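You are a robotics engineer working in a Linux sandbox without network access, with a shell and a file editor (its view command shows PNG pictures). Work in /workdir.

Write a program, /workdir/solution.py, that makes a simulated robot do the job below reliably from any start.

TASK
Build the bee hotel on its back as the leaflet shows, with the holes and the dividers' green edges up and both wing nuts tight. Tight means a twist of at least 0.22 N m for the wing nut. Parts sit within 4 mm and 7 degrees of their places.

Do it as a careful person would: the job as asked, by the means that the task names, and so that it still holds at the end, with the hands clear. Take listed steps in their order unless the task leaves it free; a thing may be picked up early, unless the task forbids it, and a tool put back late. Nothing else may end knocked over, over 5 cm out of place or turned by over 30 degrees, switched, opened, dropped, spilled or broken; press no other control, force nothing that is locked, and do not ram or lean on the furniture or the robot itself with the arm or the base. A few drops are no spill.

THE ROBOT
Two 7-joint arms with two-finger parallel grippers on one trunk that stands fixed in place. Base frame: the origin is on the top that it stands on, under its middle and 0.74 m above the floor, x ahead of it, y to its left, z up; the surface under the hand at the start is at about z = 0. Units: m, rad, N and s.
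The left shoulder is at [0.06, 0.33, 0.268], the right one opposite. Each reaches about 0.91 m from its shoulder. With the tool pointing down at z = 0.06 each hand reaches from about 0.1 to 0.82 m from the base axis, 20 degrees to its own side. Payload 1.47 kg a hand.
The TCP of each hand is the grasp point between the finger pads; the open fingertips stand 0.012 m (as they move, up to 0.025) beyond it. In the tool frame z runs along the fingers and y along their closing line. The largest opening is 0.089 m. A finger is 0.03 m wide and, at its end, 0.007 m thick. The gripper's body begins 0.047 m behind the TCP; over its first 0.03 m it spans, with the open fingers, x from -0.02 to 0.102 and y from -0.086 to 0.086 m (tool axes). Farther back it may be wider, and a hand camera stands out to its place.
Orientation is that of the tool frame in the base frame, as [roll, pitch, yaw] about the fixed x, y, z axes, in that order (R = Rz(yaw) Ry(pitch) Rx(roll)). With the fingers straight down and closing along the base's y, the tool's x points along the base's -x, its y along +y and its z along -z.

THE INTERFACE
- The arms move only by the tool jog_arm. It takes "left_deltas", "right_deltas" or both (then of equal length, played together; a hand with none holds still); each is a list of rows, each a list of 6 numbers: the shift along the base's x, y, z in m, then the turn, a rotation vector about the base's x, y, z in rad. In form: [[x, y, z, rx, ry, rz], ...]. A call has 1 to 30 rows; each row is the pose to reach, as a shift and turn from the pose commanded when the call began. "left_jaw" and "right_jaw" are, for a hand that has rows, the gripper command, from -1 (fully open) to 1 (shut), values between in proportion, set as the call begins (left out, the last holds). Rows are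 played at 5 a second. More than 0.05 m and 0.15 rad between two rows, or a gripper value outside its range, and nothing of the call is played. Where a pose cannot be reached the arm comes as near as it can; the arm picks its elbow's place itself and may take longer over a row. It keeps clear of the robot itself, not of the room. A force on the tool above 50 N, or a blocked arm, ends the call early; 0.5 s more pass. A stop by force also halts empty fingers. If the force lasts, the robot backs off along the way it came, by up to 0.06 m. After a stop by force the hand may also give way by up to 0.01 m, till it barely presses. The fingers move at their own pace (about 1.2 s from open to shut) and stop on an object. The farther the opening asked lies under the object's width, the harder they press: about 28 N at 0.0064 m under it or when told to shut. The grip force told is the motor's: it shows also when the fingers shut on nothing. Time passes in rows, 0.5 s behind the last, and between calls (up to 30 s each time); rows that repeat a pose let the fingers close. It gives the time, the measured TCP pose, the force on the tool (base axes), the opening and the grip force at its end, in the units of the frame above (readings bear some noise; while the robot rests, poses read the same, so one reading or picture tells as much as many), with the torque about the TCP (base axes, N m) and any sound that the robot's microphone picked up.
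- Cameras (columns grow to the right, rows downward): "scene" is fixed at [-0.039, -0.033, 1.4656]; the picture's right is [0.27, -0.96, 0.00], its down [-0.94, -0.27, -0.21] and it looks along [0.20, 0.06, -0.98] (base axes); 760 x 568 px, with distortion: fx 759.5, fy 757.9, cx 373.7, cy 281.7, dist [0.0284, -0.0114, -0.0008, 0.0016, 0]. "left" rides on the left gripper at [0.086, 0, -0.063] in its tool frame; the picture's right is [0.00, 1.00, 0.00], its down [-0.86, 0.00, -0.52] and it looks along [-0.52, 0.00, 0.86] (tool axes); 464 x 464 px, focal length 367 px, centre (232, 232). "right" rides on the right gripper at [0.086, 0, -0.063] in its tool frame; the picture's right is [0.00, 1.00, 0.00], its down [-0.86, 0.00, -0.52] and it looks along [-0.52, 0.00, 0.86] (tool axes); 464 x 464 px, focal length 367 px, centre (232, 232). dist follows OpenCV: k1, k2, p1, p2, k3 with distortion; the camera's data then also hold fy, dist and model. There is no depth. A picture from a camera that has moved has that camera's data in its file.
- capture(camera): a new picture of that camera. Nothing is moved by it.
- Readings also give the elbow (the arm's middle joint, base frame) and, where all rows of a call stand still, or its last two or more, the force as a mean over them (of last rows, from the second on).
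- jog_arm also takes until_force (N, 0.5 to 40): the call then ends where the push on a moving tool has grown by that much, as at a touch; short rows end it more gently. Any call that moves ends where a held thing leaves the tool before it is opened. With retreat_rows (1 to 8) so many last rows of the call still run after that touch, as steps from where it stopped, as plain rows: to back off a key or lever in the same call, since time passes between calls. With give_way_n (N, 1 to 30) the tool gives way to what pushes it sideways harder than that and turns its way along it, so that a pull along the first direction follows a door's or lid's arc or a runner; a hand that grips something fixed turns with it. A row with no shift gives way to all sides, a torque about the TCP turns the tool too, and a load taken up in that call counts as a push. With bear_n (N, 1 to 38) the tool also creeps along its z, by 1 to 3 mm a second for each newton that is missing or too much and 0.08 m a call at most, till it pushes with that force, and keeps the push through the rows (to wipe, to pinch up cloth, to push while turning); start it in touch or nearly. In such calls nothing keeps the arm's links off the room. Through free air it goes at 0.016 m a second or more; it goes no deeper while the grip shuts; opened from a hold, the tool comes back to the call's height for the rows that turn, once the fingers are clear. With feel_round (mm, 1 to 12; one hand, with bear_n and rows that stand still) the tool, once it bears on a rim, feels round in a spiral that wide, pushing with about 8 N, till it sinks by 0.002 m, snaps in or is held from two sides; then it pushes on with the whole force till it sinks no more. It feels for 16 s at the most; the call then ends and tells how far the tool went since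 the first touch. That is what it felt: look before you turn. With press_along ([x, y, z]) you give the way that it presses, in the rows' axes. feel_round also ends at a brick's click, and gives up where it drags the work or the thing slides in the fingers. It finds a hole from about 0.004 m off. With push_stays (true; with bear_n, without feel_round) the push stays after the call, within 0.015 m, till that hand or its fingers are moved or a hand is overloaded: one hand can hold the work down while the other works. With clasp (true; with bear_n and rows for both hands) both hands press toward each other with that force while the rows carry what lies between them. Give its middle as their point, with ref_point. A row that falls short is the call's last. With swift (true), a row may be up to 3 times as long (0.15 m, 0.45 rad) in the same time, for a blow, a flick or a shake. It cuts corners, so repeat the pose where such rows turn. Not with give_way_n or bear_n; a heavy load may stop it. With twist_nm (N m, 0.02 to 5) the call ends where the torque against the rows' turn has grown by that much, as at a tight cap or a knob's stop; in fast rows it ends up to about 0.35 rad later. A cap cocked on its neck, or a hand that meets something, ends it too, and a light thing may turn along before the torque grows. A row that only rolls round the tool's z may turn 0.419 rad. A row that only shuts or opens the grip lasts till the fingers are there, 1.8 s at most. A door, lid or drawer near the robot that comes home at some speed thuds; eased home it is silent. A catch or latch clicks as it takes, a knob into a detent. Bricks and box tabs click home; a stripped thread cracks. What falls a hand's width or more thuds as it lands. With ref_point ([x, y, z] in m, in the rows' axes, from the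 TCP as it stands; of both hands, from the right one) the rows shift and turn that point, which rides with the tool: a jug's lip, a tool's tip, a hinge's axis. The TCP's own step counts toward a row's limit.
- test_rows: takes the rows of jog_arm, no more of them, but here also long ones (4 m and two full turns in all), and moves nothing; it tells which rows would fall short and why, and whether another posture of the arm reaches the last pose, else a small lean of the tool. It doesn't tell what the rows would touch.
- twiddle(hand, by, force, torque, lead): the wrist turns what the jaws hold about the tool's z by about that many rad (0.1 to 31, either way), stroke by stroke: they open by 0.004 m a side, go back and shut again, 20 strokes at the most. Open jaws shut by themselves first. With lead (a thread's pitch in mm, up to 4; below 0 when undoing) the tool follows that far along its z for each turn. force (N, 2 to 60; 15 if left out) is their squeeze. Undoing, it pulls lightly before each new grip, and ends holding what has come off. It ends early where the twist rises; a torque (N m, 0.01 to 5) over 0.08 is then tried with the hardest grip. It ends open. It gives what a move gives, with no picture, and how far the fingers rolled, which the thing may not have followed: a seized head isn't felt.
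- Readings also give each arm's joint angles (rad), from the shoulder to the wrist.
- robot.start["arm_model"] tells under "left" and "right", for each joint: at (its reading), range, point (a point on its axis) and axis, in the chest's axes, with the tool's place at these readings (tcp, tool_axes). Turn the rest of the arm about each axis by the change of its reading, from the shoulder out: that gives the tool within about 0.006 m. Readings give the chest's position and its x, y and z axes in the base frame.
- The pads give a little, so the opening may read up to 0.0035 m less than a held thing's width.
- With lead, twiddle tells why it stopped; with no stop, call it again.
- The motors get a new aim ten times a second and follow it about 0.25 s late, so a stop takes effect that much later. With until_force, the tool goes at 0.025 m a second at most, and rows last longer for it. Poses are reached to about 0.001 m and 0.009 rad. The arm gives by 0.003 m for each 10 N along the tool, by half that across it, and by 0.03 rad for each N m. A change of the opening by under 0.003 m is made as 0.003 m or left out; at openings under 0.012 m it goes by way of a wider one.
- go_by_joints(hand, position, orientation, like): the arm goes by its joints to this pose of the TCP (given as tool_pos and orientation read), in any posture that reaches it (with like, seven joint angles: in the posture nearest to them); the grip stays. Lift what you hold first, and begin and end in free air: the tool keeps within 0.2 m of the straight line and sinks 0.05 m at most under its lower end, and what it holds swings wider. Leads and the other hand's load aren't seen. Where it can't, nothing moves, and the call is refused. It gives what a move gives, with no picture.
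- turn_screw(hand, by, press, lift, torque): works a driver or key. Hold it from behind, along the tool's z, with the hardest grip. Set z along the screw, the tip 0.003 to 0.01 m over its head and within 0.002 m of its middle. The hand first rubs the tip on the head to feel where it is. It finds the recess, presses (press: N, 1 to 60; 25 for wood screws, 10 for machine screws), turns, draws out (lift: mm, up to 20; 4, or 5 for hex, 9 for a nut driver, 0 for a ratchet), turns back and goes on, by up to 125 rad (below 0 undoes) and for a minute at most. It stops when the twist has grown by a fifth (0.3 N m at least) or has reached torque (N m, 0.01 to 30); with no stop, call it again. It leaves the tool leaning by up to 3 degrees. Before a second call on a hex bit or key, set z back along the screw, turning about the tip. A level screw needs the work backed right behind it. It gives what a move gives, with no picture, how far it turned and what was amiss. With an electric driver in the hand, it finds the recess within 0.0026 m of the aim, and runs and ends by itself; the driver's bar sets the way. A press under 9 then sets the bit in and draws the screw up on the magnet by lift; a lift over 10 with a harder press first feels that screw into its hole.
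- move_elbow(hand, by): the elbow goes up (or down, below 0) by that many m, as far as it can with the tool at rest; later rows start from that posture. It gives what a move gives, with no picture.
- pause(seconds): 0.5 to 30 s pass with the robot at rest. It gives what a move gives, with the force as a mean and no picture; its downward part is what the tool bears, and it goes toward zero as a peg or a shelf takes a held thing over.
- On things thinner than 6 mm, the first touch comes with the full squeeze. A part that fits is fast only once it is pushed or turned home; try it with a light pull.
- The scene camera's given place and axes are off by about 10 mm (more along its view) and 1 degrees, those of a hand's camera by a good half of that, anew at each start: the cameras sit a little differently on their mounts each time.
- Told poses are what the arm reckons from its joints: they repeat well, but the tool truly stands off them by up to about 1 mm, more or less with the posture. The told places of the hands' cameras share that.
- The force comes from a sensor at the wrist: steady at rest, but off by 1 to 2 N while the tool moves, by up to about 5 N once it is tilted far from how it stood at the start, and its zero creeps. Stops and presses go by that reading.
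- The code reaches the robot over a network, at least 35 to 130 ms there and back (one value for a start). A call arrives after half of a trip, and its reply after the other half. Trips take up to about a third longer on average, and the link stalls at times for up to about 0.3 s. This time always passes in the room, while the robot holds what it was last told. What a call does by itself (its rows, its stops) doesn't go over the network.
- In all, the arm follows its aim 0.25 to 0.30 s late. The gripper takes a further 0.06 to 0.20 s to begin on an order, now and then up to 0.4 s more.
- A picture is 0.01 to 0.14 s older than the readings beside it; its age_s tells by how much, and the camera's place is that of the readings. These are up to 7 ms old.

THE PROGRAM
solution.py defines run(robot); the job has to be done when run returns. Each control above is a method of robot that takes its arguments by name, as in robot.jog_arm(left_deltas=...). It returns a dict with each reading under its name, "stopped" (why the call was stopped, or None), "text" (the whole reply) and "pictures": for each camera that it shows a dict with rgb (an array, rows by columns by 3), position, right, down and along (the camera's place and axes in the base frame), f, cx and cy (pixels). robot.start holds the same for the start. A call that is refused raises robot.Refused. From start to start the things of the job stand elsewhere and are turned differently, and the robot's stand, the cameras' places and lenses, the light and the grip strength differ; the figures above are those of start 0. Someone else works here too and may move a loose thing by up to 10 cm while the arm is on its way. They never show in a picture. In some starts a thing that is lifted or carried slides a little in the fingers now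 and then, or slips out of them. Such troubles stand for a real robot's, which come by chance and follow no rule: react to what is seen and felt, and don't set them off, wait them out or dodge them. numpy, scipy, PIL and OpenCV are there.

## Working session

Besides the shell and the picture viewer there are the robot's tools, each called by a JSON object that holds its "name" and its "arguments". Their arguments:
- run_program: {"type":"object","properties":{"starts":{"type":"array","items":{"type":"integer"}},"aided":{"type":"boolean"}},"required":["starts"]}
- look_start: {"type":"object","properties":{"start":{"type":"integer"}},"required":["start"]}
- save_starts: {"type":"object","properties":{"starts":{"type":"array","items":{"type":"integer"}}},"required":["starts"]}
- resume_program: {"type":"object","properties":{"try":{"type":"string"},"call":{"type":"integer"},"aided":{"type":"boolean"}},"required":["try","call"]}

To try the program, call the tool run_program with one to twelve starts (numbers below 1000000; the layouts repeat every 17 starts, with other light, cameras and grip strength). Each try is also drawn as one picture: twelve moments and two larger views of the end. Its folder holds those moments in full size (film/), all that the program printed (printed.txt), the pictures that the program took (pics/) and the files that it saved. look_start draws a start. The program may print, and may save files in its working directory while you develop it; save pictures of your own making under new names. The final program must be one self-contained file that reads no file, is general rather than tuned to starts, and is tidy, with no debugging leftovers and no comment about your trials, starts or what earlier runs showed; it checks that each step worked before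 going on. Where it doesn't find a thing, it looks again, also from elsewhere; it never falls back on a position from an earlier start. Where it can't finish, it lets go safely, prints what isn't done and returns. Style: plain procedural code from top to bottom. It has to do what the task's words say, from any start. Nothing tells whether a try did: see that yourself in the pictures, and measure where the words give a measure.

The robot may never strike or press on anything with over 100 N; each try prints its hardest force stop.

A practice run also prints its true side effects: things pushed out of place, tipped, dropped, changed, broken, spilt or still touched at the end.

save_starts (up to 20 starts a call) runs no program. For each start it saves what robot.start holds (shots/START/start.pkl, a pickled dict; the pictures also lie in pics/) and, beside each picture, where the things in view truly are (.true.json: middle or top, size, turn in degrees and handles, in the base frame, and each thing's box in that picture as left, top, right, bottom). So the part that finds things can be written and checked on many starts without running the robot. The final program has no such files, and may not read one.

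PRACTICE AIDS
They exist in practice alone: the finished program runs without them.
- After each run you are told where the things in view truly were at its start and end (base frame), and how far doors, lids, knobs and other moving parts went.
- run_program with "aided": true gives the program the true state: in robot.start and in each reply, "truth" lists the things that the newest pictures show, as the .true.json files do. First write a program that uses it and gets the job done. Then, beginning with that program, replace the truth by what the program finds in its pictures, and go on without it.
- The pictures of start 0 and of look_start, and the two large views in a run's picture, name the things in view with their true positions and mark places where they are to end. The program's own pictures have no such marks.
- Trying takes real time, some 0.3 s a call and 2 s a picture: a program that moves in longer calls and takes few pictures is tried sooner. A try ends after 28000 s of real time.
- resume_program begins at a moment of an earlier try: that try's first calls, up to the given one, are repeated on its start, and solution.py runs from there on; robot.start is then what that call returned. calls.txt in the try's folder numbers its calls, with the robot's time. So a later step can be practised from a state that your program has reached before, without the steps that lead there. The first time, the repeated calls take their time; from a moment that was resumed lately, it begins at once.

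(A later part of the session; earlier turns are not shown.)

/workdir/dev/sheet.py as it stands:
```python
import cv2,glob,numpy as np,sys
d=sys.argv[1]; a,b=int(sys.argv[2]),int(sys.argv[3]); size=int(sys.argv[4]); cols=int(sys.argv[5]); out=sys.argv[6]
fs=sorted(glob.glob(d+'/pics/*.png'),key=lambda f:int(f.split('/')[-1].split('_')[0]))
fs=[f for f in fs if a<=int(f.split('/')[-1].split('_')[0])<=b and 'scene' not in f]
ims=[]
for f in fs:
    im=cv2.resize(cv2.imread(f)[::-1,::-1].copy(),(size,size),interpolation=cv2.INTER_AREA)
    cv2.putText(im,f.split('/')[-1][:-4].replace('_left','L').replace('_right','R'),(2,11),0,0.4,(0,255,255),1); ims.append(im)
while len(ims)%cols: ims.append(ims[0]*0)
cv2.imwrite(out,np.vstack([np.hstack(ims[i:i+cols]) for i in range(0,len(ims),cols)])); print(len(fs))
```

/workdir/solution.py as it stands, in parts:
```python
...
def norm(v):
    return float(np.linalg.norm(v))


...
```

{"name": "run_program", "arguments": {"starts": [157,158,159,160,161,162,163,164,165,166,167,168], "aided": false}}

```text
start 157: the program ran to its end; ended at 893 s after 550 calls; force stops 0; side effects: none; picture: runs/059_start157/film.png
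truly, at the start (base frame, m): hotel case middle [0.387, 0.114, 0.053], turned 158.0 degrees; long divider middle [0.318, 0.35, 0.039], turned -90.0 degrees; short divider middle [0.242, 0.35, 0.039], turned -90.0 degrees; short divider middle [0.28, 0.35, 0.039], turned -90.0 degrees; drilled block middle [0.231, -0.113, 0.033], turned 54.0 degrees; drilled block middle [0.457, -0.075, 0.033], turned -140.0 degrees; drilled log middle [0.407, -0.195, 0.033], turned 75.0 degrees; drilled log middle [0.169, -0.295, 0.033], turned -24.0 degrees; cane bundle middle [0.389, -0.369, 0.033], turned -137.0 degrees; cane bundle middle [0.498, -0.281, 0.033], turned 142.0 degrees; mesh guard middle [0.496, 0.403, 0.01], turned -98.0 degrees; wing nut middle [0.258, -0.269, 0.008], turned 48.0 degrees; wing nut middle [0.159, 0.037, 0.008], turned -101.0 degrees; leaflet middle [0.648, 0.051, 0.133], turned -90.0 degrees
truly, at the end (base frame, m): hotel case middle [0.387, 0.115, 0.053], turned 158.0 degrees; long divider middle [0.398, 0.144, 0.041], turned 158.0 degrees; short divider middle [0.373, 0.153, 0.041], turned 68.0 degrees; short divider middle [0.424, 0.133, 0.041], turned 68.0 degrees; drilled block middle [0.44, 0.097, 0.041], turned 67.0 degrees; drilled block middle [0.358, 0.189, 0.041], turned -112.0 degrees; drilled log middle [0.46, 0.148, 0.041], turned 103.0 degrees; drilled log middle [0.336, 0.141, 0.041], turned -78.0 degrees; cane bundle middle [0.388, 0.116, 0.041], turned -87.0 degrees; cane bundle middle [0.407, 0.169, 0.041], turned -147.0 degrees; mesh guard middle [0.398, 0.144, 0.086], turned 158.0 degrees; wing nut middle [0.495, 0.105, 0.106], turned 159.0 degrees; wing nut middle [0.302, 0.182, 0.106], turned 42.0 degrees

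start 158: the program ran to its end; ended at 886 s after 562 calls; force stops 0; side effects: none; picture: runs/059_start158/film.png
truly, at the start (base frame, m): hotel case middle [0.278, 0.126, 0.053], turned -171.0 degrees; long divider middle [0.318, 0.35, 0.039], turned -90.0 degrees; short divider middle [0.242, 0.35, 0.039], turned -90.0 degrees; short divider middle [0.28, 0.35, 0.039], turned -90.0 degrees; drilled block middle [0.317, -0.059, 0.033], turned -163.0 degrees; drilled block middle [0.123, -0.099, 0.033], turned 147.0 degrees; drilled log middle [0.49, 0.11, 0.033], turned 173.0 degrees; drilled log middle [0.316, -0.265, 0.033], turned -174.0 degrees; cane bundle middle [0.437, -0.186, 0.033], turned 48.0 degrees; cane bundle middle [0.469, -0.033, 0.033], turned 85.0 degrees; mesh guard middle [0.56, 0.465, 0.01], turned -148.0 degrees; wing nut middle [0.405, -0.3, 0.008], turned -80.0 degrees; wing nut middle [0.233, -0.361, 0.008], turned 43.0 degrees
truly, at the end (base frame, m): hotel case middle [0.276, 0.126, 0.053], turned -172.0 degrees; long divider middle [0.272, 0.157, 0.041], turned -172.0 degrees; short divider middle [0.244, 0.153, 0.041], turned -82.0 degrees; short divider middle [0.299, 0.16, 0.041], turned -82.0 degrees; drilled block middle [0.33, 0.137, 0.041], turned -170.0 degrees; drilled block middle [0.213, 0.176, 0.041], turned 98.0 degrees; drilled log middle [0.22, 0.12, 0.041], turned -105.0 degrees; drilled log middle [0.323, 0.192, 0.041], turned -172.0 degrees; cane bundle middle [0.275, 0.128, 0.041], turned 75.0 degrees; cane bundle middle [0.268, 0.184, 0.041], turned 120.0 degrees; mesh guard middle [0.272, 0.157, 0.086], turned -172.0 degrees; wing nut middle [0.375, 0.17, 0.106], turned -140.0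 degrees; wing nut middle [0.169, 0.142, 0.106], turned 101.0 degrees

start 159: the program ran to its end; ended at 910 s after 562 calls; force stops 0; side effects: none; picture: runs/059_start159/film.png
truly, at the start (base frame, m): hotel case middle [0.22, 0.06, 0.053], turned -13.0 degrees; long divider middle [0.318, 0.35, 0.039], turned -90.0 degrees; short divider middle [0.242, 0.35, 0.039], turned -90.0 degrees; short divider middle [0.28, 0.35, 0.039], turned -90.0 degrees; drilled block middle [0.367, -0.219, 0.033], turned 164.0 degrees; drilled block middle [0.435, -0.058, 0.033], turned 151.0 degrees; drilled log middle [0.252, -0.152, 0.033], turned 151.0 degrees; drilled log middle [0.406, -0.346, 0.033], turned 68.0 degrees; cane bundle middle [0.341, -0.128, 0.033], turned 39.0 degrees; cane bundle middle [0.23, -0.271, 0.033], turned -102.0 degrees; mesh guard middle [0.572, 0.469, 0.01], turned -158.0 degrees; wing nut middle [0.514, -0.225, 0.008], turned -119.0 degrees; wing nut middle [0.126, -0.122, 0.008], turned -38.0 degrees; leaflet middle [0.656, 0.133, 0.133], turned -91.0 degrees
truly, at the end (base frame, m): hotel case middle [0.219, 0.06, 0.053], turned -14.0 degrees; long divider middle [0.211, 0.029, 0.041], turned -14.0 degrees; short divider middle [0.185, 0.035, 0.041], turned 76.0 degrees; short divider middle [0.239, 0.023, 0.041], turned 76.0 degrees; drilled block middle [0.165, 0.068, 0.041], turned 76.0 degrees; drilled block middle [0.259, -0.011, 0.041], turned 76.0 degrees; drilled log middle [0.273, 0.043, 0.041], turned -134.0 degrees; drilled log middle [0.15, 0.016, 0.041], turned 162.0 degrees; cane bundle middle [0.204, 0.002, 0.041], turned 46.0 degrees; cane bundle middle [0.219, 0.055, 0.041], turned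 -79.0 degrees; mesh guard middle [0.211, 0.029, 0.086], turned 166.0 degrees; wing nut middle [0.111, 0.054, 0.106], turned 109.0 degrees; wing nut middle [0.313, 0.005, 0.106], turned -130.0 degrees

start 160: the program ran to its end; ended at 929 s after 554 calls; force stops 0; side effects: none; picture: runs/059_start160/film.png
truly, at the start (base frame, m): hotel case middle [0.241, 0.043, 0.053], turned 116.0 degrees; long divider middle [0.318, 0.3, 0.039], turned -90.0 degrees; short divider middle [0.242, 0.3, 0.039], turned -90.0 degrees; short divider middle [0.28, 0.3, 0.039], turned -90.0 degrees; drilled block middle [0.321, -0.368, 0.033], turned -144.0 degrees; drilled block middle [0.411, -0.213, 0.033], turned 118.0 degrees; drilled log middle [0.168, -0.27, 0.033], turned -2.0 degrees; drilled log middle [0.585, -0.311, 0.033], turned 98.0 degrees; cane bundle middle [0.427, -0.139, 0.033], turned 0.0 degrees; cane bundle middle [0.498, 0.082, 0.033], turned 102.0 degrees; mesh guard middle [0.44, 0.355, 0.01], turned -88.0 degrees; wing nut middle [0.467, -0.043, 0.008], turned 151.0 degrees; wing nut middle [0.279, -0.277, 0.008], turned 167.0 degrees; leaflet middle [0.655, 0.01, 0.133], turned -93.0 degrees
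truly, at the end (base frame, m): hotel case middle [0.241, 0.044, 0.053], turned 115.0 degrees; long divider middle [0.269, 0.058, 0.041], turned -65.0 degrees; short divider middle [0.257, 0.082, 0.041], turned 25.0 degrees; short divider middle [0.281, 0.032, 0.041], turned -155.0 degrees; drilled block middle [0.27, 0.119, 0.041], turned -65.0 degrees; drilled block middle [0.266, -0.004, 0.041], turned -65.0 degrees; drilled log middle [0.32, 0.018, 0.041], turned 49.0 degrees; drilled log middle [0.22, 0.096, 0.041], turned 175.0 degrees; cane bundle middle [0.244, 0.045, 0.041], turned 49.0 degrees; cane bundle middle [0.294, 0.069, 0.041], turned 121.0 degrees; mesh guard middle [0.269, 0.057, 0.086], turned 115.0 degrees; wing nut middle [0.225, 0.152, 0.106], turned -89.0 degrees; wing nut middle [0.313, -0.037, 0.106], turned 180.0 degrees

start 161: the program ran to its end; ended at 898 s after 557 calls; force stops 0; side effects: none; picture: runs/059_start161/film.png
truly, at the start (base frame, m): hotel case middle [0.331, 0.152, 0.053], turned -72.0 degrees; long divider middle [0.268, 0.4, 0.039], turned -90.0 degrees; short divider middle [0.192, 0.4, 0.039], turned -90.0 degrees; short divider middle [0.23, 0.4, 0.039], turned -90.0 degrees; drilled block middle [0.35, -0.297, 0.033], turned 173.0 degrees; drilled block middle [0.161, 0.115, 0.033], turned -77.0 degrees; drilled log middle [0.373, -0.128, 0.033], turned 3.0 degrees; drilled log middle [0.405, -0.049, 0.033], turned 105.0 degrees; cane bundle middle [0.263, -0.169, 0.033], turned -80.0 degrees; cane bundle middle [0.187, -0.162, 0.033], turned -120.0 degrees; mesh guard middle [0.506, 0.516, 0.01], turned -163.0 degrees; wing nut middle [0.111, 0.18, 0.008], turned 88.0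 degrees; wing nut middle [0.091, 0.104, 0.008], turned 135.0 degrees; leaflet middle [0.589, 0.085, 0.133], turned -85.0 degrees
truly, at the end (base frame, m): hotel case middle [0.331, 0.153, 0.053], turned -73.0 degrees; long divider middle [0.301, 0.145, 0.041], turned -74.0 degrees; short divider middle [0.294, 0.171, 0.041], turned 17.0 degrees; short divider middle [0.309, 0.118, 0.041], turned 17.0 degrees; drilled block middle [0.291, 0.081, 0.041], turned -73.0 degrees; drilled block middle [0.311, 0.206, 0.041], turned 16.0 degrees; drilled log middle [0.258, 0.191, 0.041], turned 41.0 degrees; drilled log middle [0.344, 0.099, 0.041], turned 103.0 degrees; cane bundle middle [0.328, 0.152, 0.041], turned -78.0 degrees; cane bundle middle [0.274, 0.136, 0.041], turned -134.0 degrees; mesh guard middle [0.301, 0.145, 0.086], turned 107.0 degrees; wing nut middle [0.272, 0.244, 0.106], turned -131.0 degrees; wing nut middle [0.331, 0.045, 0.106], turned 169.0 degrees

start 162: the program ran to its end; ended at 933 s after 579 calls; force stops 0; side effects: none; picture: runs/059_start162/film.png
truly, at the start (base frame, m): hotel case middle [0.421, 0.014, 0.053], turned -93.0 degrees; long divider middle [0.318, 0.25, 0.039], turned -90.0 degrees; short divider middle [0.242, 0.25, 0.039], turned -90.0 degrees; short divider middle [0.28, 0.25, 0.039], turned -90.0 degrees; drilled block middle [0.319, -0.267, 0.033], turned -126.0 degrees; drilled block middle [0.223, 0.084, 0.033], turned 139.0 degrees; drilled log middle [0.098, -0.052, 0.033], turned 161.0 degrees; drilled log middle [0.274, -0.378, 0.033], turned 72.0 degrees; cane bundle middle [0.186, -0.048, 0.033], turned -102.0 degrees; cane bundle middle [0.555, -0.381, 0.033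], turned 120.0 degrees; mesh guard middle [0.547, 0.3, 0.01], turned -135.0 degrees; wing nut middle [0.351, -0.178, 0.008], turned 179.0 degrees; wing nut middle [0.462, -0.154, 0.008], turned -176.0 degrees
truly, at the end (base frame, m): hotel case middle [0.422, 0.011, 0.053], turned -94.0 degrees; long divider middle [0.391, 0.013, 0.041], turned -93.0 degrees; short divider middle [0.389, -0.014, 0.041], turned 176.0 degrees; short divider middle [0.393, 0.041, 0.041], turned -4.0 degrees; drilled block middle [0.422, 0.066, 0.041], turned -94.0 degrees; drilled block middle [0.361, -0.042, 0.041], turned 86.0 degrees; drilled log middle [0.415, -0.044, 0.041], turned 91.0 degrees; drilled log middle [0.366, 0.071, 0.041], turned 147.0 degrees; cane bundle middle [0.362, 0.015, 0.041], turned -100.0 degrees; cane bundle middle [0.419, 0.012, 0.041], turned -88.0 degrees; mesh guard middle [0.39, 0.015, 0.086], turned 87.0 degrees; wing nut middle [0.397, 0.117, 0.106], turned 160.0 degrees; wing nut middle [0.384, -0.09, 0.106], turned 67.0 degrees

start 163: the program ran to its end; ended at 894 s after 555 calls; force stops 0; side effects: none; picture: runs/059_start163/film.png
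truly, at the start (base frame, m): hotel case middle [0.385, 0.023, 0.053], turned -87.0 degrees; long divider middle [0.318, 0.25, 0.039], turned -90.0 degrees; short divider middle [0.242, 0.25, 0.039], turned -90.0 degrees; short divider middle [0.28, 0.25, 0.039], turned -90.0 degrees; drilled block middle [0.613, -0.258, 0.033], turned -175.0 degrees; drilled block middle [0.212, -0.341, 0.033], turned -161.0 degrees; drilled log middle [0.545, -0.236, 0.033], turned 86.0 degrees; drilled log middle [0.146, -0.131, 0.033], turned -148.0 degrees; cane bundle middle [0.328, -0.3, 0.033], turned -131.0 degrees; cane bundle middle [0.343, -0.183, 0.033], turned 66.0 degrees; mesh guard middle [0.445, 0.309, 0.01], turned -93.0 degrees; wing nut middle [0.252, -0.143, 0.008], turned 123.0 degrees; leaflet middle [0.637, 0.05, 0.133], turned -90.0 degrees
truly, at the end (base frame, m): hotel case middle [0.383, 0.023, 0.053], turned -88.0 degrees; long divider middle [0.352, 0.021, 0.041], turned -88.0 degrees; short divider middle [0.354, -0.007, 0.041], turned -178.0 degrees; short divider middle [0.352, 0.05, 0.041], turned 2.0 degrees; drilled block middle [0.327, -0.036, 0.041], turned -88.0 degrees; drilled block middle [0.378, 0.078, 0.041], turned -87.0 degrees; drilled log middle [0.323, 0.077, 0.041], turned 152.0 degrees; drilled log middle [0.384, -0.035, 0.041], turned -153.0 degrees; cane bundle middle [0.381, 0.021, 0.041], turned -84.0 degrees; cane bundle middle [0.325, 0.021, 0.041], turned 95.0 degrees; mesh guard middle [0.352, 0.02, 0.086], turned -87.0 degrees; wing nut middle [0.356, -0.082, 0.106], turned 123.0 degrees; wing nut middle [0.349, 0.125, 0.106], turned -116.0 degrees

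start 164: the program ran to its end; ended at 910 s after 545 calls; force stops 0; side effects: none; picture: runs/059_start164/film.png
truly, at the start (base frame, m): hotel case middle [0.382, 0.117, 0.053], turned -89.0 degrees; long divider middle [0.318, 0.35, 0.039], turned -90.0 degrees; short divider middle [0.242, 0.35, 0.039], turned -90.0 degrees; short divider middle [0.28, 0.35, 0.039], turned -90.0 degrees; drilled block middle [0.208, -0.02, 0.033], turned 38.0 degrees; drilled block middle [0.371, -0.133, 0.033], turned 102.0 degrees; drilled log middle [0.147, -0.113, 0.033], turned 17.0 degrees; drilled log middle [0.316, -0.215, 0.033], turned 64.0 degrees; cane bundle middle [0.57, -0.245, 0.033], turned -175.0 degrees; cane bundle middle [0.405, -0.275, 0.033], turned -152.0 degrees; mesh guard middle [0.454, 0.407, 0.01], turned -93.0 degrees; wing nut middle [0.386, -0.032, 0.008], turned 159.0 degrees; wing nut middle [0.19, 0.17, 0.008], turned -36.0 degrees; leaflet middle [0.652, 0.161, 0.133], turned -89.0 degrees
truly, at the end (base frame, m): hotel case middle [0.382, 0.118, 0.053], turned -89.0 degrees; long divider middle [0.351, 0.117, 0.041], turned -89.0 degrees; short divider middle [0.351, 0.145, 0.041], turned -179.0 degrees; short divider middle [0.351, 0.089, 0.041], turned -179.0 degrees; drilled block middle [0.379, 0.173, 0.041], turned 91.0 degrees; drilled block middle [0.324, 0.062, 0.041], turned 180.0 degrees; drilled log middle [0.38, 0.063, 0.041], turned -23.0 degrees; drilled log middle [0.322, 0.173, 0.041], turned 97.0 degrees; cane bundle middle [0.377, 0.118, 0.041], turned -149.0 degrees; cane bundle middle [0.323, 0.117, 0.041], turned -83.0 degrees; mesh guard middle [0.35, 0.117, 0.086], turned 91.0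 degrees; wing nut middle [0.35, 0.221, 0.106], turned 5.0 degrees; wing nut middle [0.352, 0.013, 0.106], turned 124.0 degrees

start 165: the program ran to its end; ended at 978 s after 616 calls; force stops 0; side effects: none; picture: runs/059_start165/film.png
truly, at the start (base frame, m): hotel case middle [0.406, 0.11, 0.053], turned -77.0 degrees; long divider middle [0.318, 0.35, 0.039], turned -90.0 degrees; short divider middle [0.242, 0.35, 0.039], turned -90.0 degrees; short divider middle [0.28, 0.35, 0.039], turned -90.0 degrees; drilled block middle [0.214, 0.202, 0.033], turned 104.0 degrees; drilled block middle [0.278, -0.187, 0.033], turned -144.0 degrees; drilled log middle [0.221, -0.038, 0.033], turned -96.0 degrees; drilled log middle [0.459, -0.114, 0.033], turned -63.0 degrees; cane bundle middle [0.327, -0.295, 0.033], turned 50.0 degrees; cane bundle middle [0.489, -0.271, 0.033], turned 76.0 degrees; mesh guard middle [0.421, 0.425, 0.01], turned -84.0 degrees; wing nut middle [0.131, -0.036, 0.008], turned -19.0 degrees; wing nut middle [0.174, -0.221, 0.008], turned -123.0 degrees; leaflet middle [0.661, 0.095, 0.133], turned -93.0 degrees
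truly, at the end (base frame, m): hotel case middle [0.405, 0.11, 0.053], turned -77.0 degrees; long divider middle [0.374, 0.103, 0.041], turned 103.0 degrees; short divider middle [0.381, 0.076, 0.041], turned -167.0 degrees; short divider middle [0.369, 0.13, 0.041], turned -167.0 degrees; drilled block middle [0.388, 0.163, 0.041], turned 102.0 degrees; drilled block middle [0.361, 0.042, 0.041], turned -77.0 degrees; drilled log middle [0.415, 0.054, 0.041], turned -72.0 degrees; drilled log middle [0.336, 0.151, 0.041], turned -17.0 degrees; cane bundle middle [0.401, 0.11, 0.041], turned 97.0 degrees; cane bundle middle [0.347, 0.096, 0.041], turned 98.0 degrees; mesh guard middle [0.375, 0.102, 0.086], turned 103.0 degrees; wing nut middle [0.398, 0.002, 0.106], turned 135.0 degrees; wing nut middle [0.351, 0.204, 0.106], turned 14.0 degrees

start 166: the program ran to its end; ended at 910 s after 576 calls; force stops 0; side effects: none; picture: runs/059_start166/film.png
truly, at the start (base frame, m): hotel case middle [0.351, 0.059, 0.053], turned -89.0 degrees; long divider middle [0.318, 0.3, 0.039], turned -90.0 degrees; short divider middle [0.242, 0.3, 0.039], turned -90.0 degrees; short divider middle [0.28, 0.3, 0.039], turned -90.0 degrees; drilled block middle [0.407, -0.156, 0.033], turned -99.0 degrees; drilled block middle [0.49, -0.137, 0.033], turned 160.0 degrees; drilled log middle [0.346, -0.31, 0.033], turned 121.0 degrees; drilled log middle [0.121, -0.162, 0.033], turned -58.0 degrees; cane bundle middle [0.264, -0.38, 0.033], turned -38.0 degrees; cane bundle middle [0.326, -0.133, 0.033], turned 174.0 degrees; mesh guard middle [0.571, 0.414, 0.01], turned 33.0 degrees; wing nut middle [0.43, -0.264, 0.008], turned 44.0 degrees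; wing nut middle [0.16, -0.022, 0.008], turned 41.0 degrees; leaflet middle [0.654, 0.0, 0.133], turned -85.0 degrees
truly, at the end (base frame, m): hotel case middle [0.349, 0.061, 0.053], turned -89.0 degrees; long divider middle [0.317, 0.06, 0.041], turned -89.0 degrees; short divider middle [0.319, 0.032, 0.041], turned -179.0 degrees; short divider middle [0.317, 0.088, 0.041], turned 1.0 degrees; drilled block middle [0.29, 0.002, 0.041], turned 1.0 degrees; drilled block middle [0.344, 0.116, 0.041], turned -180.0 degrees; drilled log middle [0.29, 0.115, 0.041], turned -144.0 degrees; drilled log middle [0.347, 0.005, 0.041], turned -35.0 degrees; cane bundle middle [0.291, 0.058, 0.041], turned 25.0 degrees; cane bundle middle [0.345, 0.06, 0.041], turned 157.0 degrees; mesh guard middle [0.317, 0.06, 0.086], turned -89.0 degrees; wing nut middle [0.316, 0.164, 0.106], turned -46.0 degrees; wing nut middle [0.319, -0.044, 0.106], turned 122.0 degrees

start 167: the program ran to its end; ended at 954 s after 587 calls; force stops 0; side effects: none; picture: runs/059_start167/film.png
truly, at the start (base frame, m): hotel case middle [0.383, -0.103, 0.053], turned 75.0 degrees; long divider middle [0.318, 0.2, 0.039], turned -90.0 degrees; short divider middle [0.242, 0.2, 0.039], turned -90.0 degrees; short divider middle [0.28, 0.2, 0.039], turned -90.0 degrees; drilled block middle [0.132, -0.129, 0.033], turned -65.0 degrees; drilled block middle [0.322, -0.291, 0.033], turned -153.0 degrees; drilled log middle [0.269, -0.43, 0.033], turned 175.0 degrees; drilled log middle [0.495, -0.374, 0.033], turned 44.0 degrees; cane bundle middle [0.514, -0.475, 0.033], turned 70.0 degrees; mesh guard middle [0.433, 0.22, 0.01], turned -82.0 degrees;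 wing nut middle [0.336, -0.378, 0.008], turned 132.0 degrees; wing nut middle [0.381, -0.481, 0.008], turned -58.0 degrees; leaflet middle [0.664, -0.078, 0.133], turned -94.0 degrees
truly, at the end (base frame, m): hotel case middle [0.383, -0.102, 0.053], turned 74.0 degrees; long divider middle [0.413, -0.111, 0.041], turned -106.0 degrees; short divider middle [0.405, -0.138, 0.041], turned 165.0 degrees; short divider middle [0.42, -0.084, 0.041], turned 164.0 degrees; drilled block middle [0.456, -0.063, 0.041], turned -105.0 degrees; drilled block middle [0.372, -0.157, 0.041], turned 165.0 degrees; drilled log middle [0.402, -0.05, 0.041], turned -99.0 degrees; drilled log middle [0.425, -0.172, 0.041], turned 68.0 degrees; cane bundle middle [0.44, -0.12, 0.041], turned 66.0 degrees; cane bundle middle [0.385, -0.104, 0.041], turned 75.0 degrees; mesh guard middle [0.413, -0.112, 0.086], turned -106.0 degrees; wing nut middle [0.385, -0.211, 0.106], turned 136.0 degrees

start 168: the program ran to its end; ended at 1205 s after 705 calls; force stops 0; side effects: none; picture: runs/059_start168/film.png
truly, at the start (base frame, m): hotel case middle [0.312, 0.042, 0.053], turned -176.0 degrees; long divider middle [0.268, 0.3, 0.039], turned -90.0 degrees; short divider middle [0.192, 0.3, 0.039], turned -90.0 degrees; short divider middle [0.23, 0.3, 0.039], turned -90.0 degrees; drilled block middle [0.228, -0.353, 0.033], turned 57.0 degrees; drilled block middle [0.344, -0.155, 0.033], turned -79.0 degrees; drilled log middle [0.419, -0.106, 0.033], turned 90.0 degrees; drilled log middle [0.136, -0.16, 0.033], turned 180.0 degrees; cane bundle middle [0.407, -0.302, 0.033], turned -172.0 degrees; cane bundle middle [0.314, -0.275, 0.033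], turned 9.0 degrees; mesh guard middle [0.396, 0.321, 0.01], turned 95.0 degrees; wing nut middle [0.263, -0.181, 0.008], turned -51.0 degrees; wing nut middle [0.11, 0.087, 0.008], turned 160.0 degrees; leaflet middle [0.609, 0.143, 0.133], turned -92.0 degrees
truly, at the end (base frame, m): hotel case middle [0.313, 0.043, 0.053], turned -176.0 degrees; long divider middle [0.311, 0.074, 0.041], turned -176.0 degrees; short divider middle [0.283, 0.071, 0.041], turned 94.0 degrees; short divider middle [0.338, 0.075, 0.041], turned 94.0 degrees; drilled block middle [0.367, 0.051, 0.041], turned 94.0 degrees; drilled block middle [0.253, 0.098, 0.041], turned 3.0 degrees; drilled log middle [0.364, 0.105, 0.041], turned 58.0 degrees; drilled log middle [0.256, 0.042, 0.041], turned -111.0 degrees; cane bundle middle [0.312, 0.045, 0.041], turned -110.0 degrees; cane bundle middle [0.308, 0.1, 0.041], turned 64.0 degrees; mesh guard middle [0.312, 0.074, 0.086], turned -177.0 degrees; wing nut middle [0.415, 0.081, 0.106], turned -114.0 degrees; wing nut middle [0.207, 0.067, 0.106], turned 99.0 degrees
```

```bash
cd /workdir; for d in runs/059_start*; do echo $d pics=$(ls $d/pics/*.png | wc -l) printed=$(wc -c < $d/printed.txt) $(cmp $d/solution.py solution.py && echo same); done; python3 - <<'E'
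import numpy as np
# end positions as reported: case(x,y,yaw); long; short x2; block x2; log x2; cane x2; guard
R={157:[(.387,.115,158),(.398,.144,158),(.373,.153,68),(.424,.133,68),(.44,.097,67),(.358,.189,-112),(.46,.148),(.336,.141),(.388,.116),(.407,.169),(.398,.144,158)],
158:[(.276,.126,-172),(.272,.157,-172),(.244,.153,-82),(.299,.16,-82),(.33,.137,-170),(.213,.176,98),(.22,.12),(.323,.192),(.275,.128),(.268,.184),(.272,.157,-172)],
159:[(.219,.06,-14),(.211,.029,-14),(.185,.035,76),(.239,.023,76),(.165,.068,76),(.259,-.011,76),(.273,.043),(.15,.016),(.204,.002),(.219,.055),(.211,.029,166)],
160:[(.241,.044,115),(.269,.058,-65),(.257,.082,25),(.281,.032,-155),(.27,.119,-65),(.266,-.004,-65),(.32,.018),(.22,.096),(.244,.045),(.294,.069),(.269,.057,115)],
161:[(.331,.153,-73),(.301,.145,-74),(.294,.171,17),(.309,.118,17),(.291,.081,-73),(.311,.206,16),(.258,.191),(.344,.099),(.328,.152),(.274,.136),(.301,.145,107)],
162:[(.422,.011,-94),(.391,.013,-93),(.389,-.014,176),(.393,.041,-4),(.422,.066,-94),(.361,-.042,86),(.415,-.044),(.366,.071),(.362,.015),(.419,.012),(.39,.015,87)],
163:[(.383,.023,-88),(.352,.021,-88),(.354,-.007,-178),(.352,.05,2),(.327,-.036,-88),(.378,.078,-87),(.323,.077),(.384,-.035),(.381,.021),(.325,.021),(.352,.02,-87)],
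164:[(.382,.118,-89),(.351,.117,-89),(.351,.145,-179),(.351,.089,-179),(.379,.173,91),(.324,.062,180),(.38,.063),(.322,.173),(.377,.118),(.323,.117),(.35,.117,91)],
165:[(.405,.11,-77),(.374,.103,103),(.381,.076,-167),(.369,.13,-167),(.388,.163,102),(.361,.042,-77),(.415,.054),(.336,.151),(.401,.11),(.347,.096),(.375,.102,103)],
166:[(.349,.061,-89),(.317,.06,-89),(.319,.032,-179),(.317,.088,1),(.29,.002,1),(.344,.116,-180),(.29,.115),(.347,.005),(.291,.058),(.345,.06),(.317,.06,-89)],
167:[(.383,-.102,74),(.413,-.111,-106),(.405,-.138,165),(.42,-.084,164),(.456,-.063,-105),(.372,-.157,165),(.402,-.05),(.425,-.172),(.44,-.12),(.385,-.104),(.413,-.112,-106)],
168:[(.313,.043,-176),(.311,.074,-176),(.283,.071,94),(.338,.075,94),(.367,.051,94),(.253,.098,3),(.364,.105),(.256,.042),(.312,.045),(.308,.1),(.312,.074,-177)]}
P=[[(0,0)]]+2*[[(-28,0),(28,0)]]+2*[[(-56,28),(56,-28)]]+2*[[(-56,-28),(56,28)]]+2*[[(0,28),(0,-28)]]+[[(0,0)]]
for k,v in R.items():
    x,y,a=v[0]; c,s=np.cos(np.radians(a)),np.sin(np.radians(a)); M=np.array([[c,s],[-s,c]])
    d=[min(np.linalg.norm(M@(np.array(p[:2])-(x,y))*1000+(0,31)-q) for q in pl) for p,pl in zip(v[1:],P)]
    t=[abs((p[2]-a+45)%90-45) for p in v[1:] if len(p)==3]
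    print(k,'worst mm %.1f'%max(d),'worst deg',max(t))
E
python3 dev/sheet.py runs/059_start167 80 2000 104 17 tmp/a.png; python3 dev/sheet.py runs/059_start168 80 2000 104 17 tmp/b.png;  python3 dev/sheet.py runs/059_start165 80 2000 104 17 tmp/c.png; python3 -c "
import cv2,numpy as np
a,b,c=[cv2.imread('tmp/%s.png'%n) for n in 'abc']; w=np.full((10,a.shape[1],3),255,np.uint8); cv2.imwrite('tmp/a.png',np.vstack([a,w,b])); cv2.imwrite('tmp/b.png',c)"
```

```text
runs/059_start157 pics=103 printed=0 same
runs/059_start158 pics=103 printed=0 same
runs/059_start159 pics=107 printed=0 same
runs/059_start160 pics=106 printed=0 same
runs/059_start161 pics=104 printed=0 same
runs/059_start162 pics=107 printed=0 same
runs/059_start163 pics=103 printed=0 same
runs/059_start164 pics=103 printed=0 same
runs/059_start165 pics=115 printed=0 same
runs/059_start166 pics=107 printed=0 same
runs/059_start167 pics=107 printed=0 same
runs/059_start168 pics=139 printed=0 same
157 worst mm 2.2 worst deg 1
158 worst mm 1.2 worst deg 2
159 worst mm 2.8 worst deg 0
160 worst mm 2.0 worst deg 0
161 worst mm 1.7 worst deg 1
162 worst mm 2.2 worst deg 1
163 worst mm 2.8 worst deg 1
164 worst mm 2.0 worst deg 1
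165 worst mm 1.7 worst deg 1
166 worst mm 2.2 worst deg 1
167 worst mm 1.8 worst deg 1
168 worst mm 2.1 worst deg 1
86
118
94
```

View /workdir/tmp/a.png

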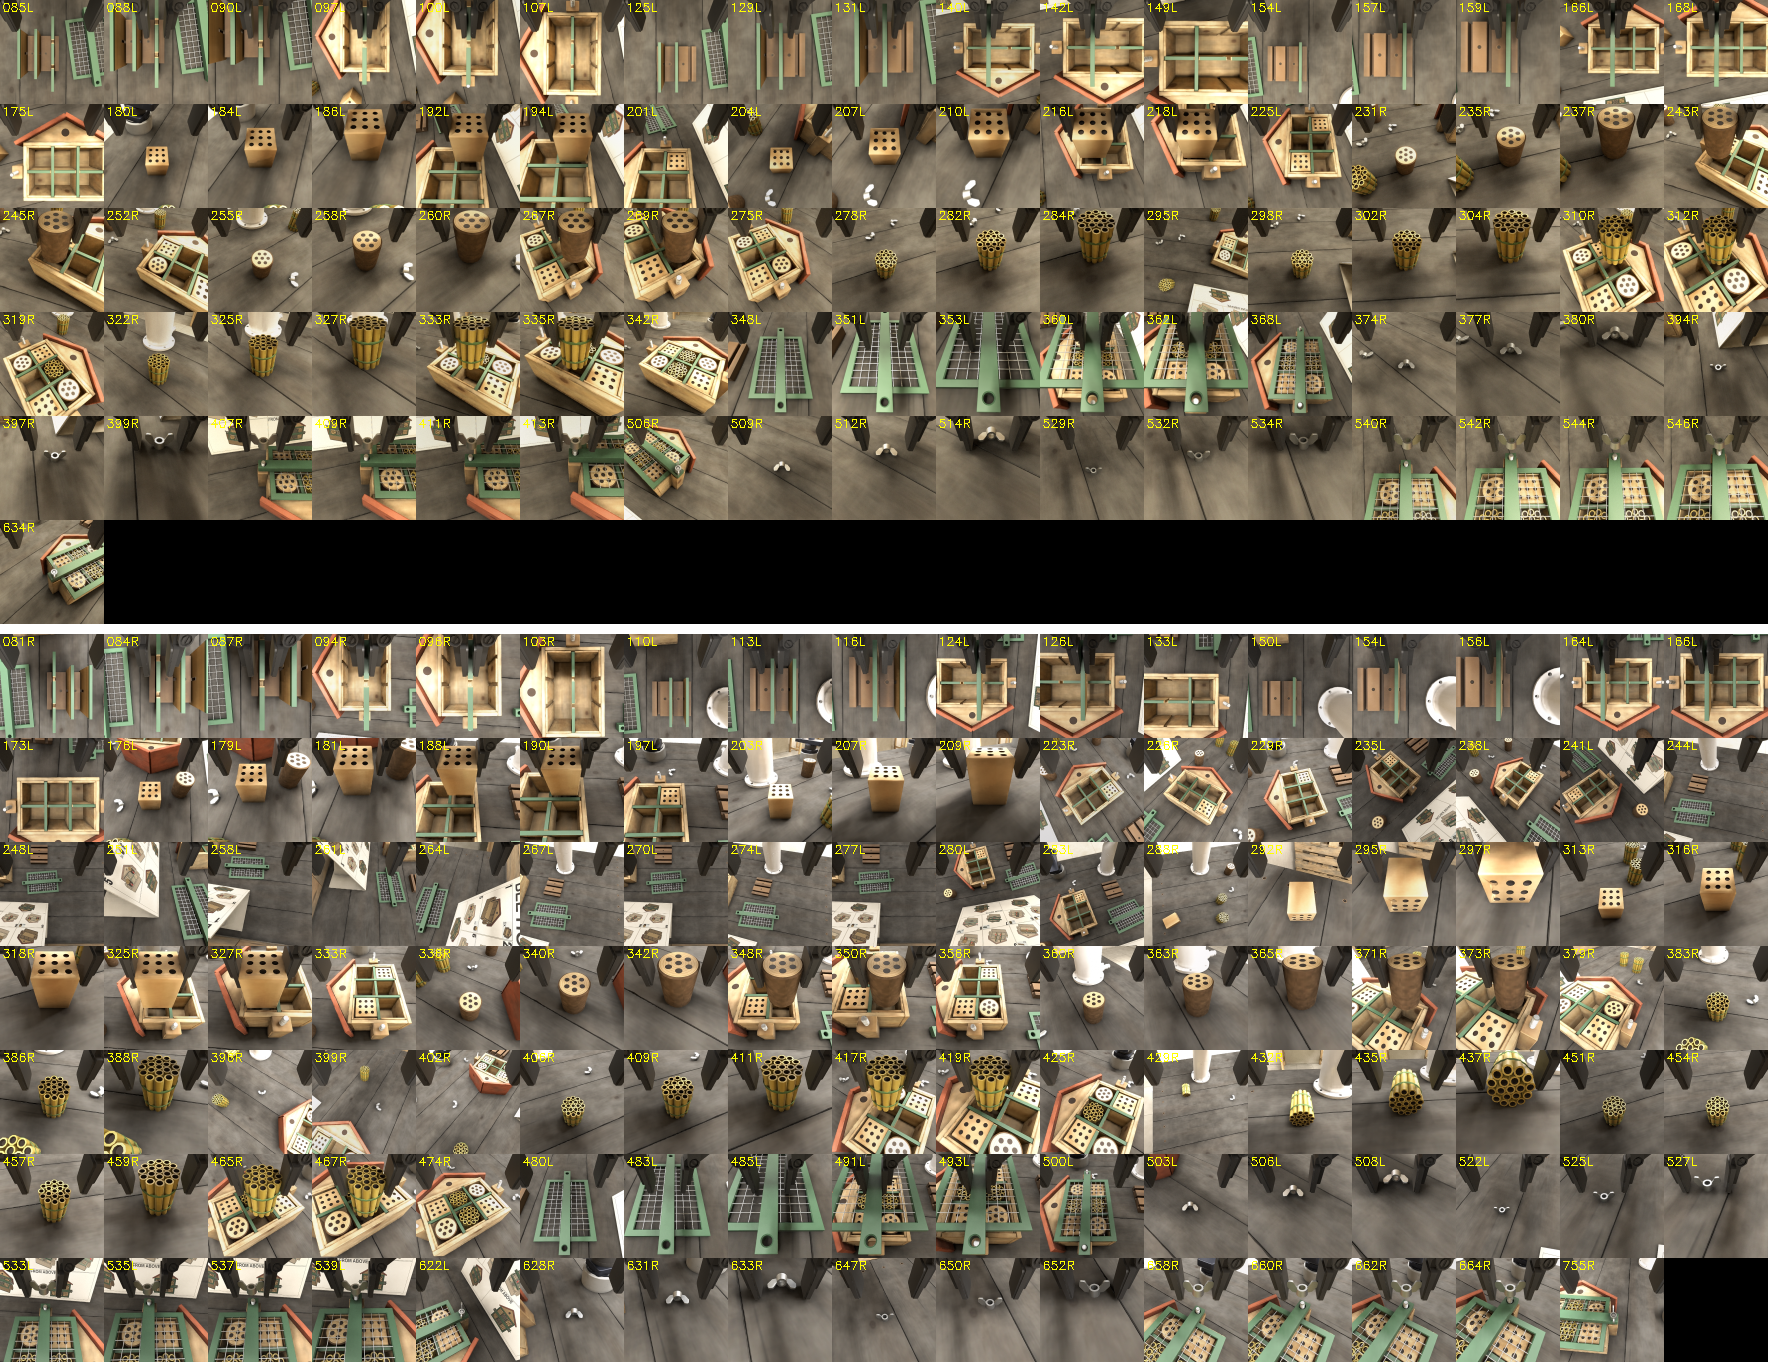

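View /workdir/tmp/b.png

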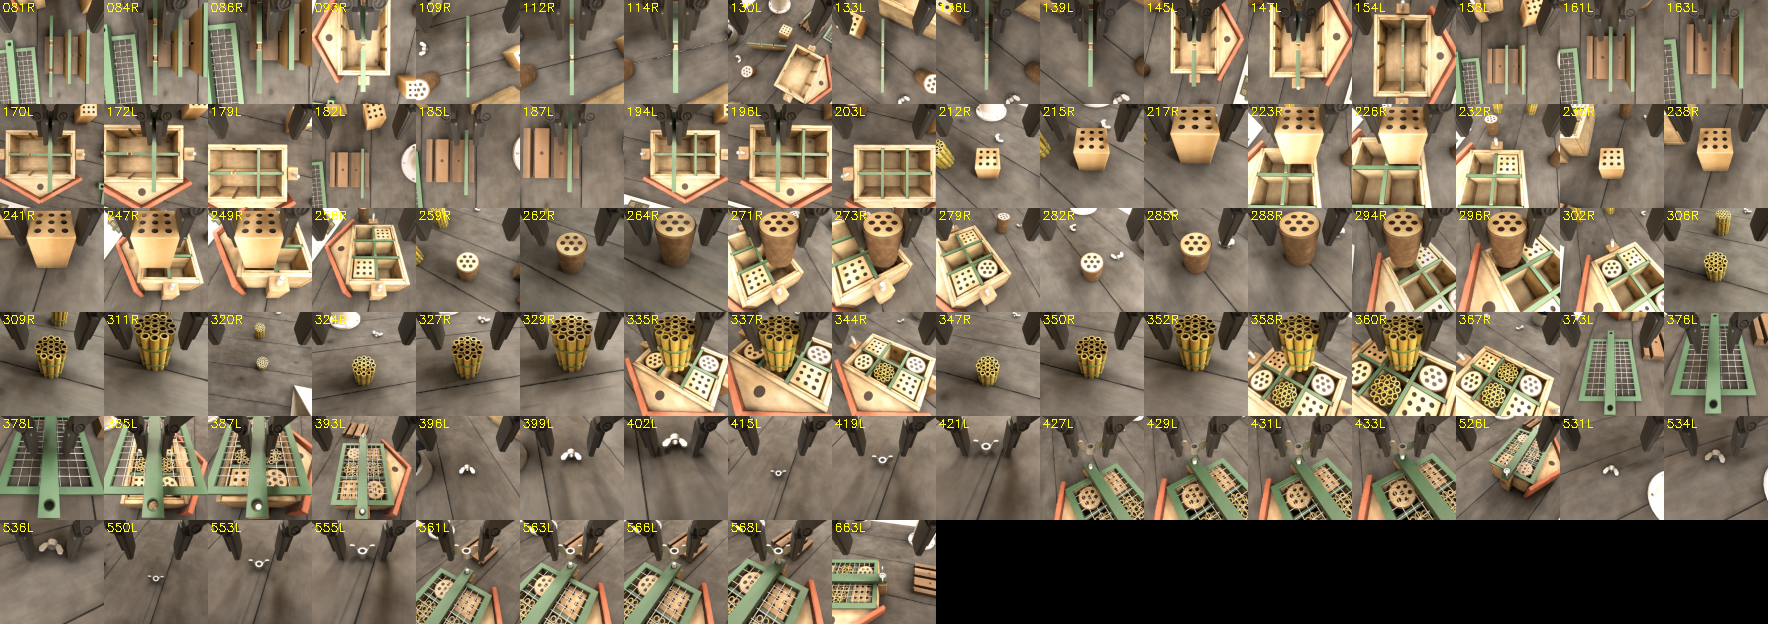

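```bash
cd /workdir && for s in 159 160 162 166; do python3 dev/sheet.py runs/059_start$s 76 2000 78 22 tmp/s$s.png; done; python3 -c "
import cv2,numpy as np
ims=[cv2.imread('tmp/s%d.png'%n) for n in (159,160,162,166)]; w=np.full((8,ims[0].shape[1],3),255,np.uint8)
cv2.imwrite('tmp/a.png',np.vstack(sum([[i,w] for i in ims],[])))
cv2.imwrite('tmp/b.png',np.hstack([cv2.imread('runs/059_start167/pics/%s_right.png'%n)[::-1,::-1] for n in (506,634)]))"; cmp solution.py tmp/final_b.py && echo final in place
```

```text
86
85
86
86
final in place
```

View /workdir/tmp/b.png

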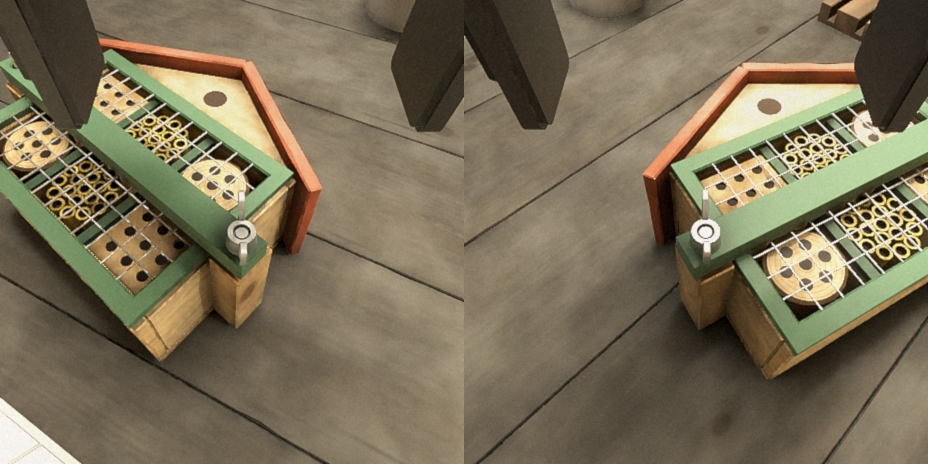

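View /workdir/tmp/a.png

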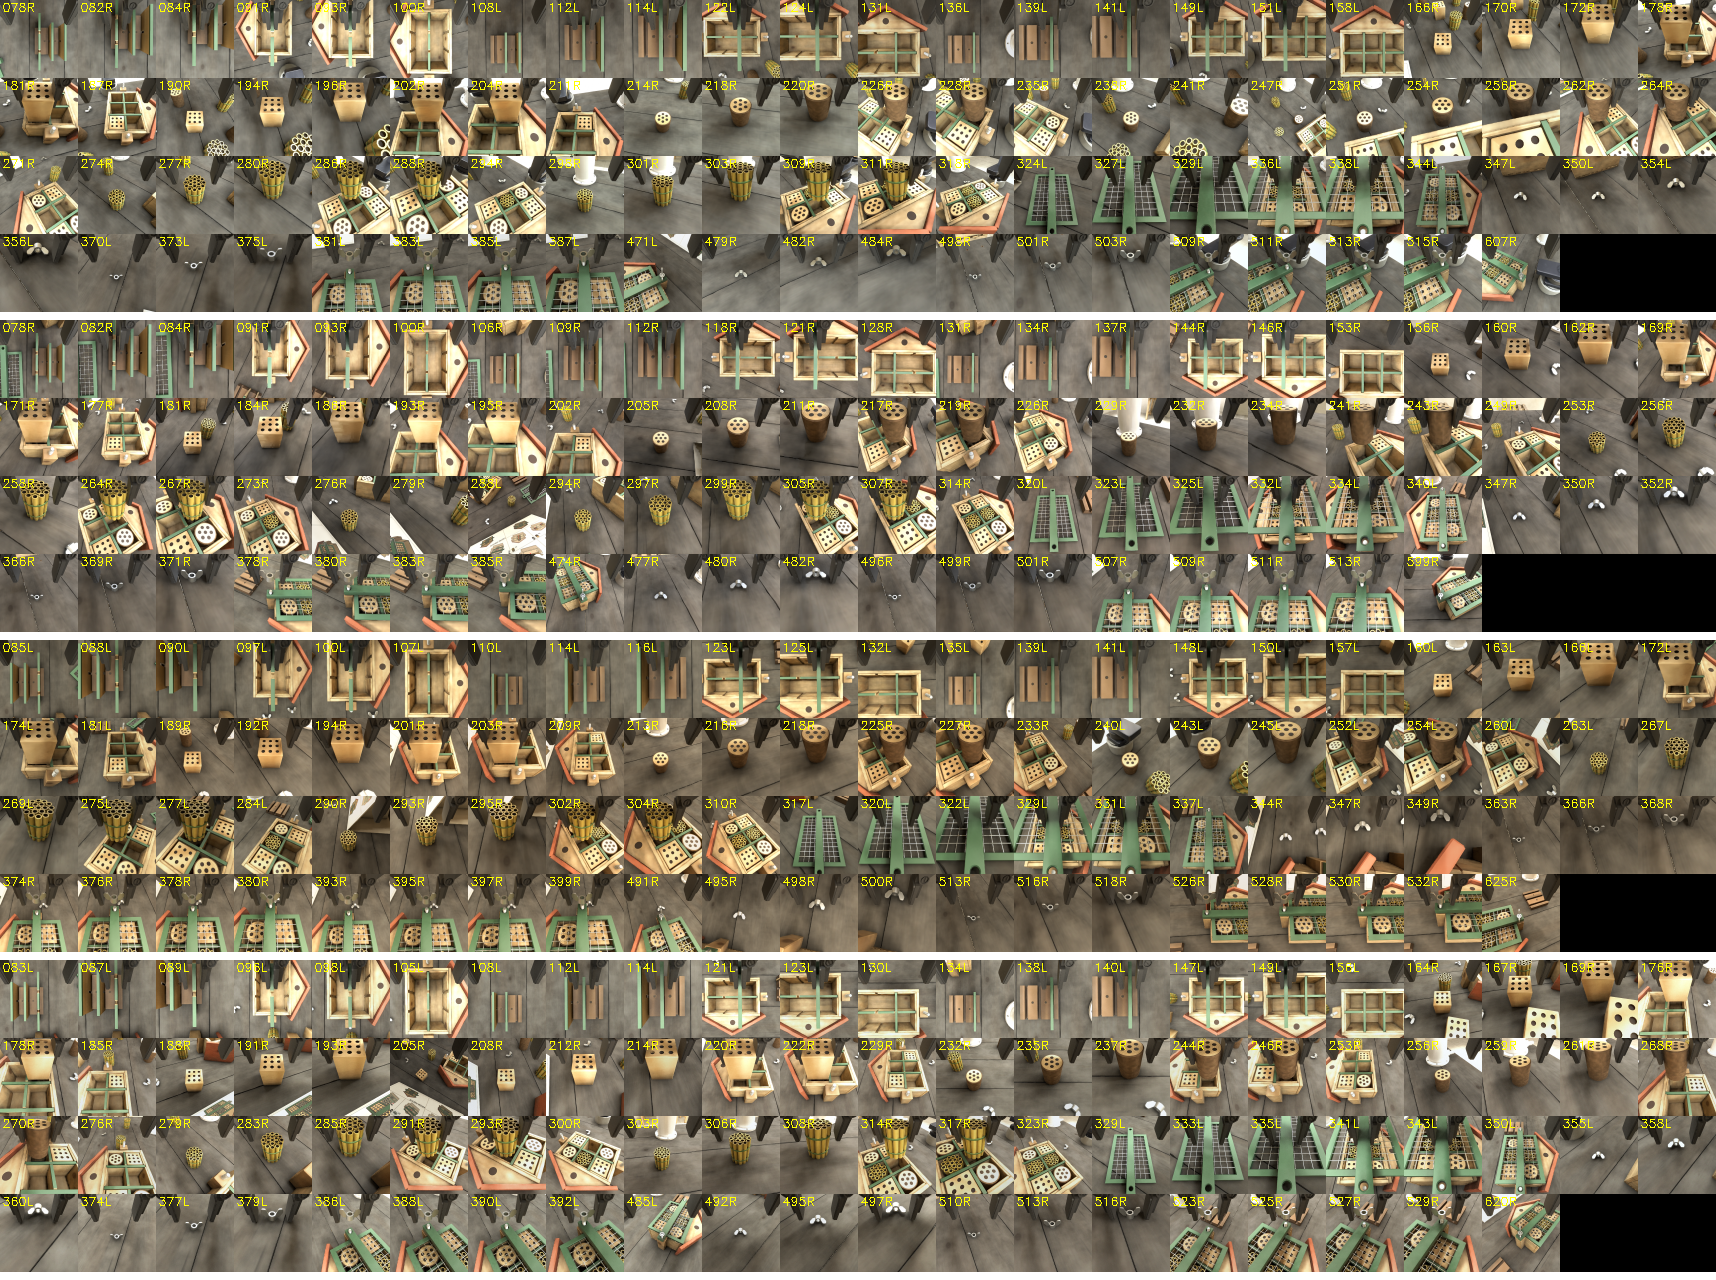

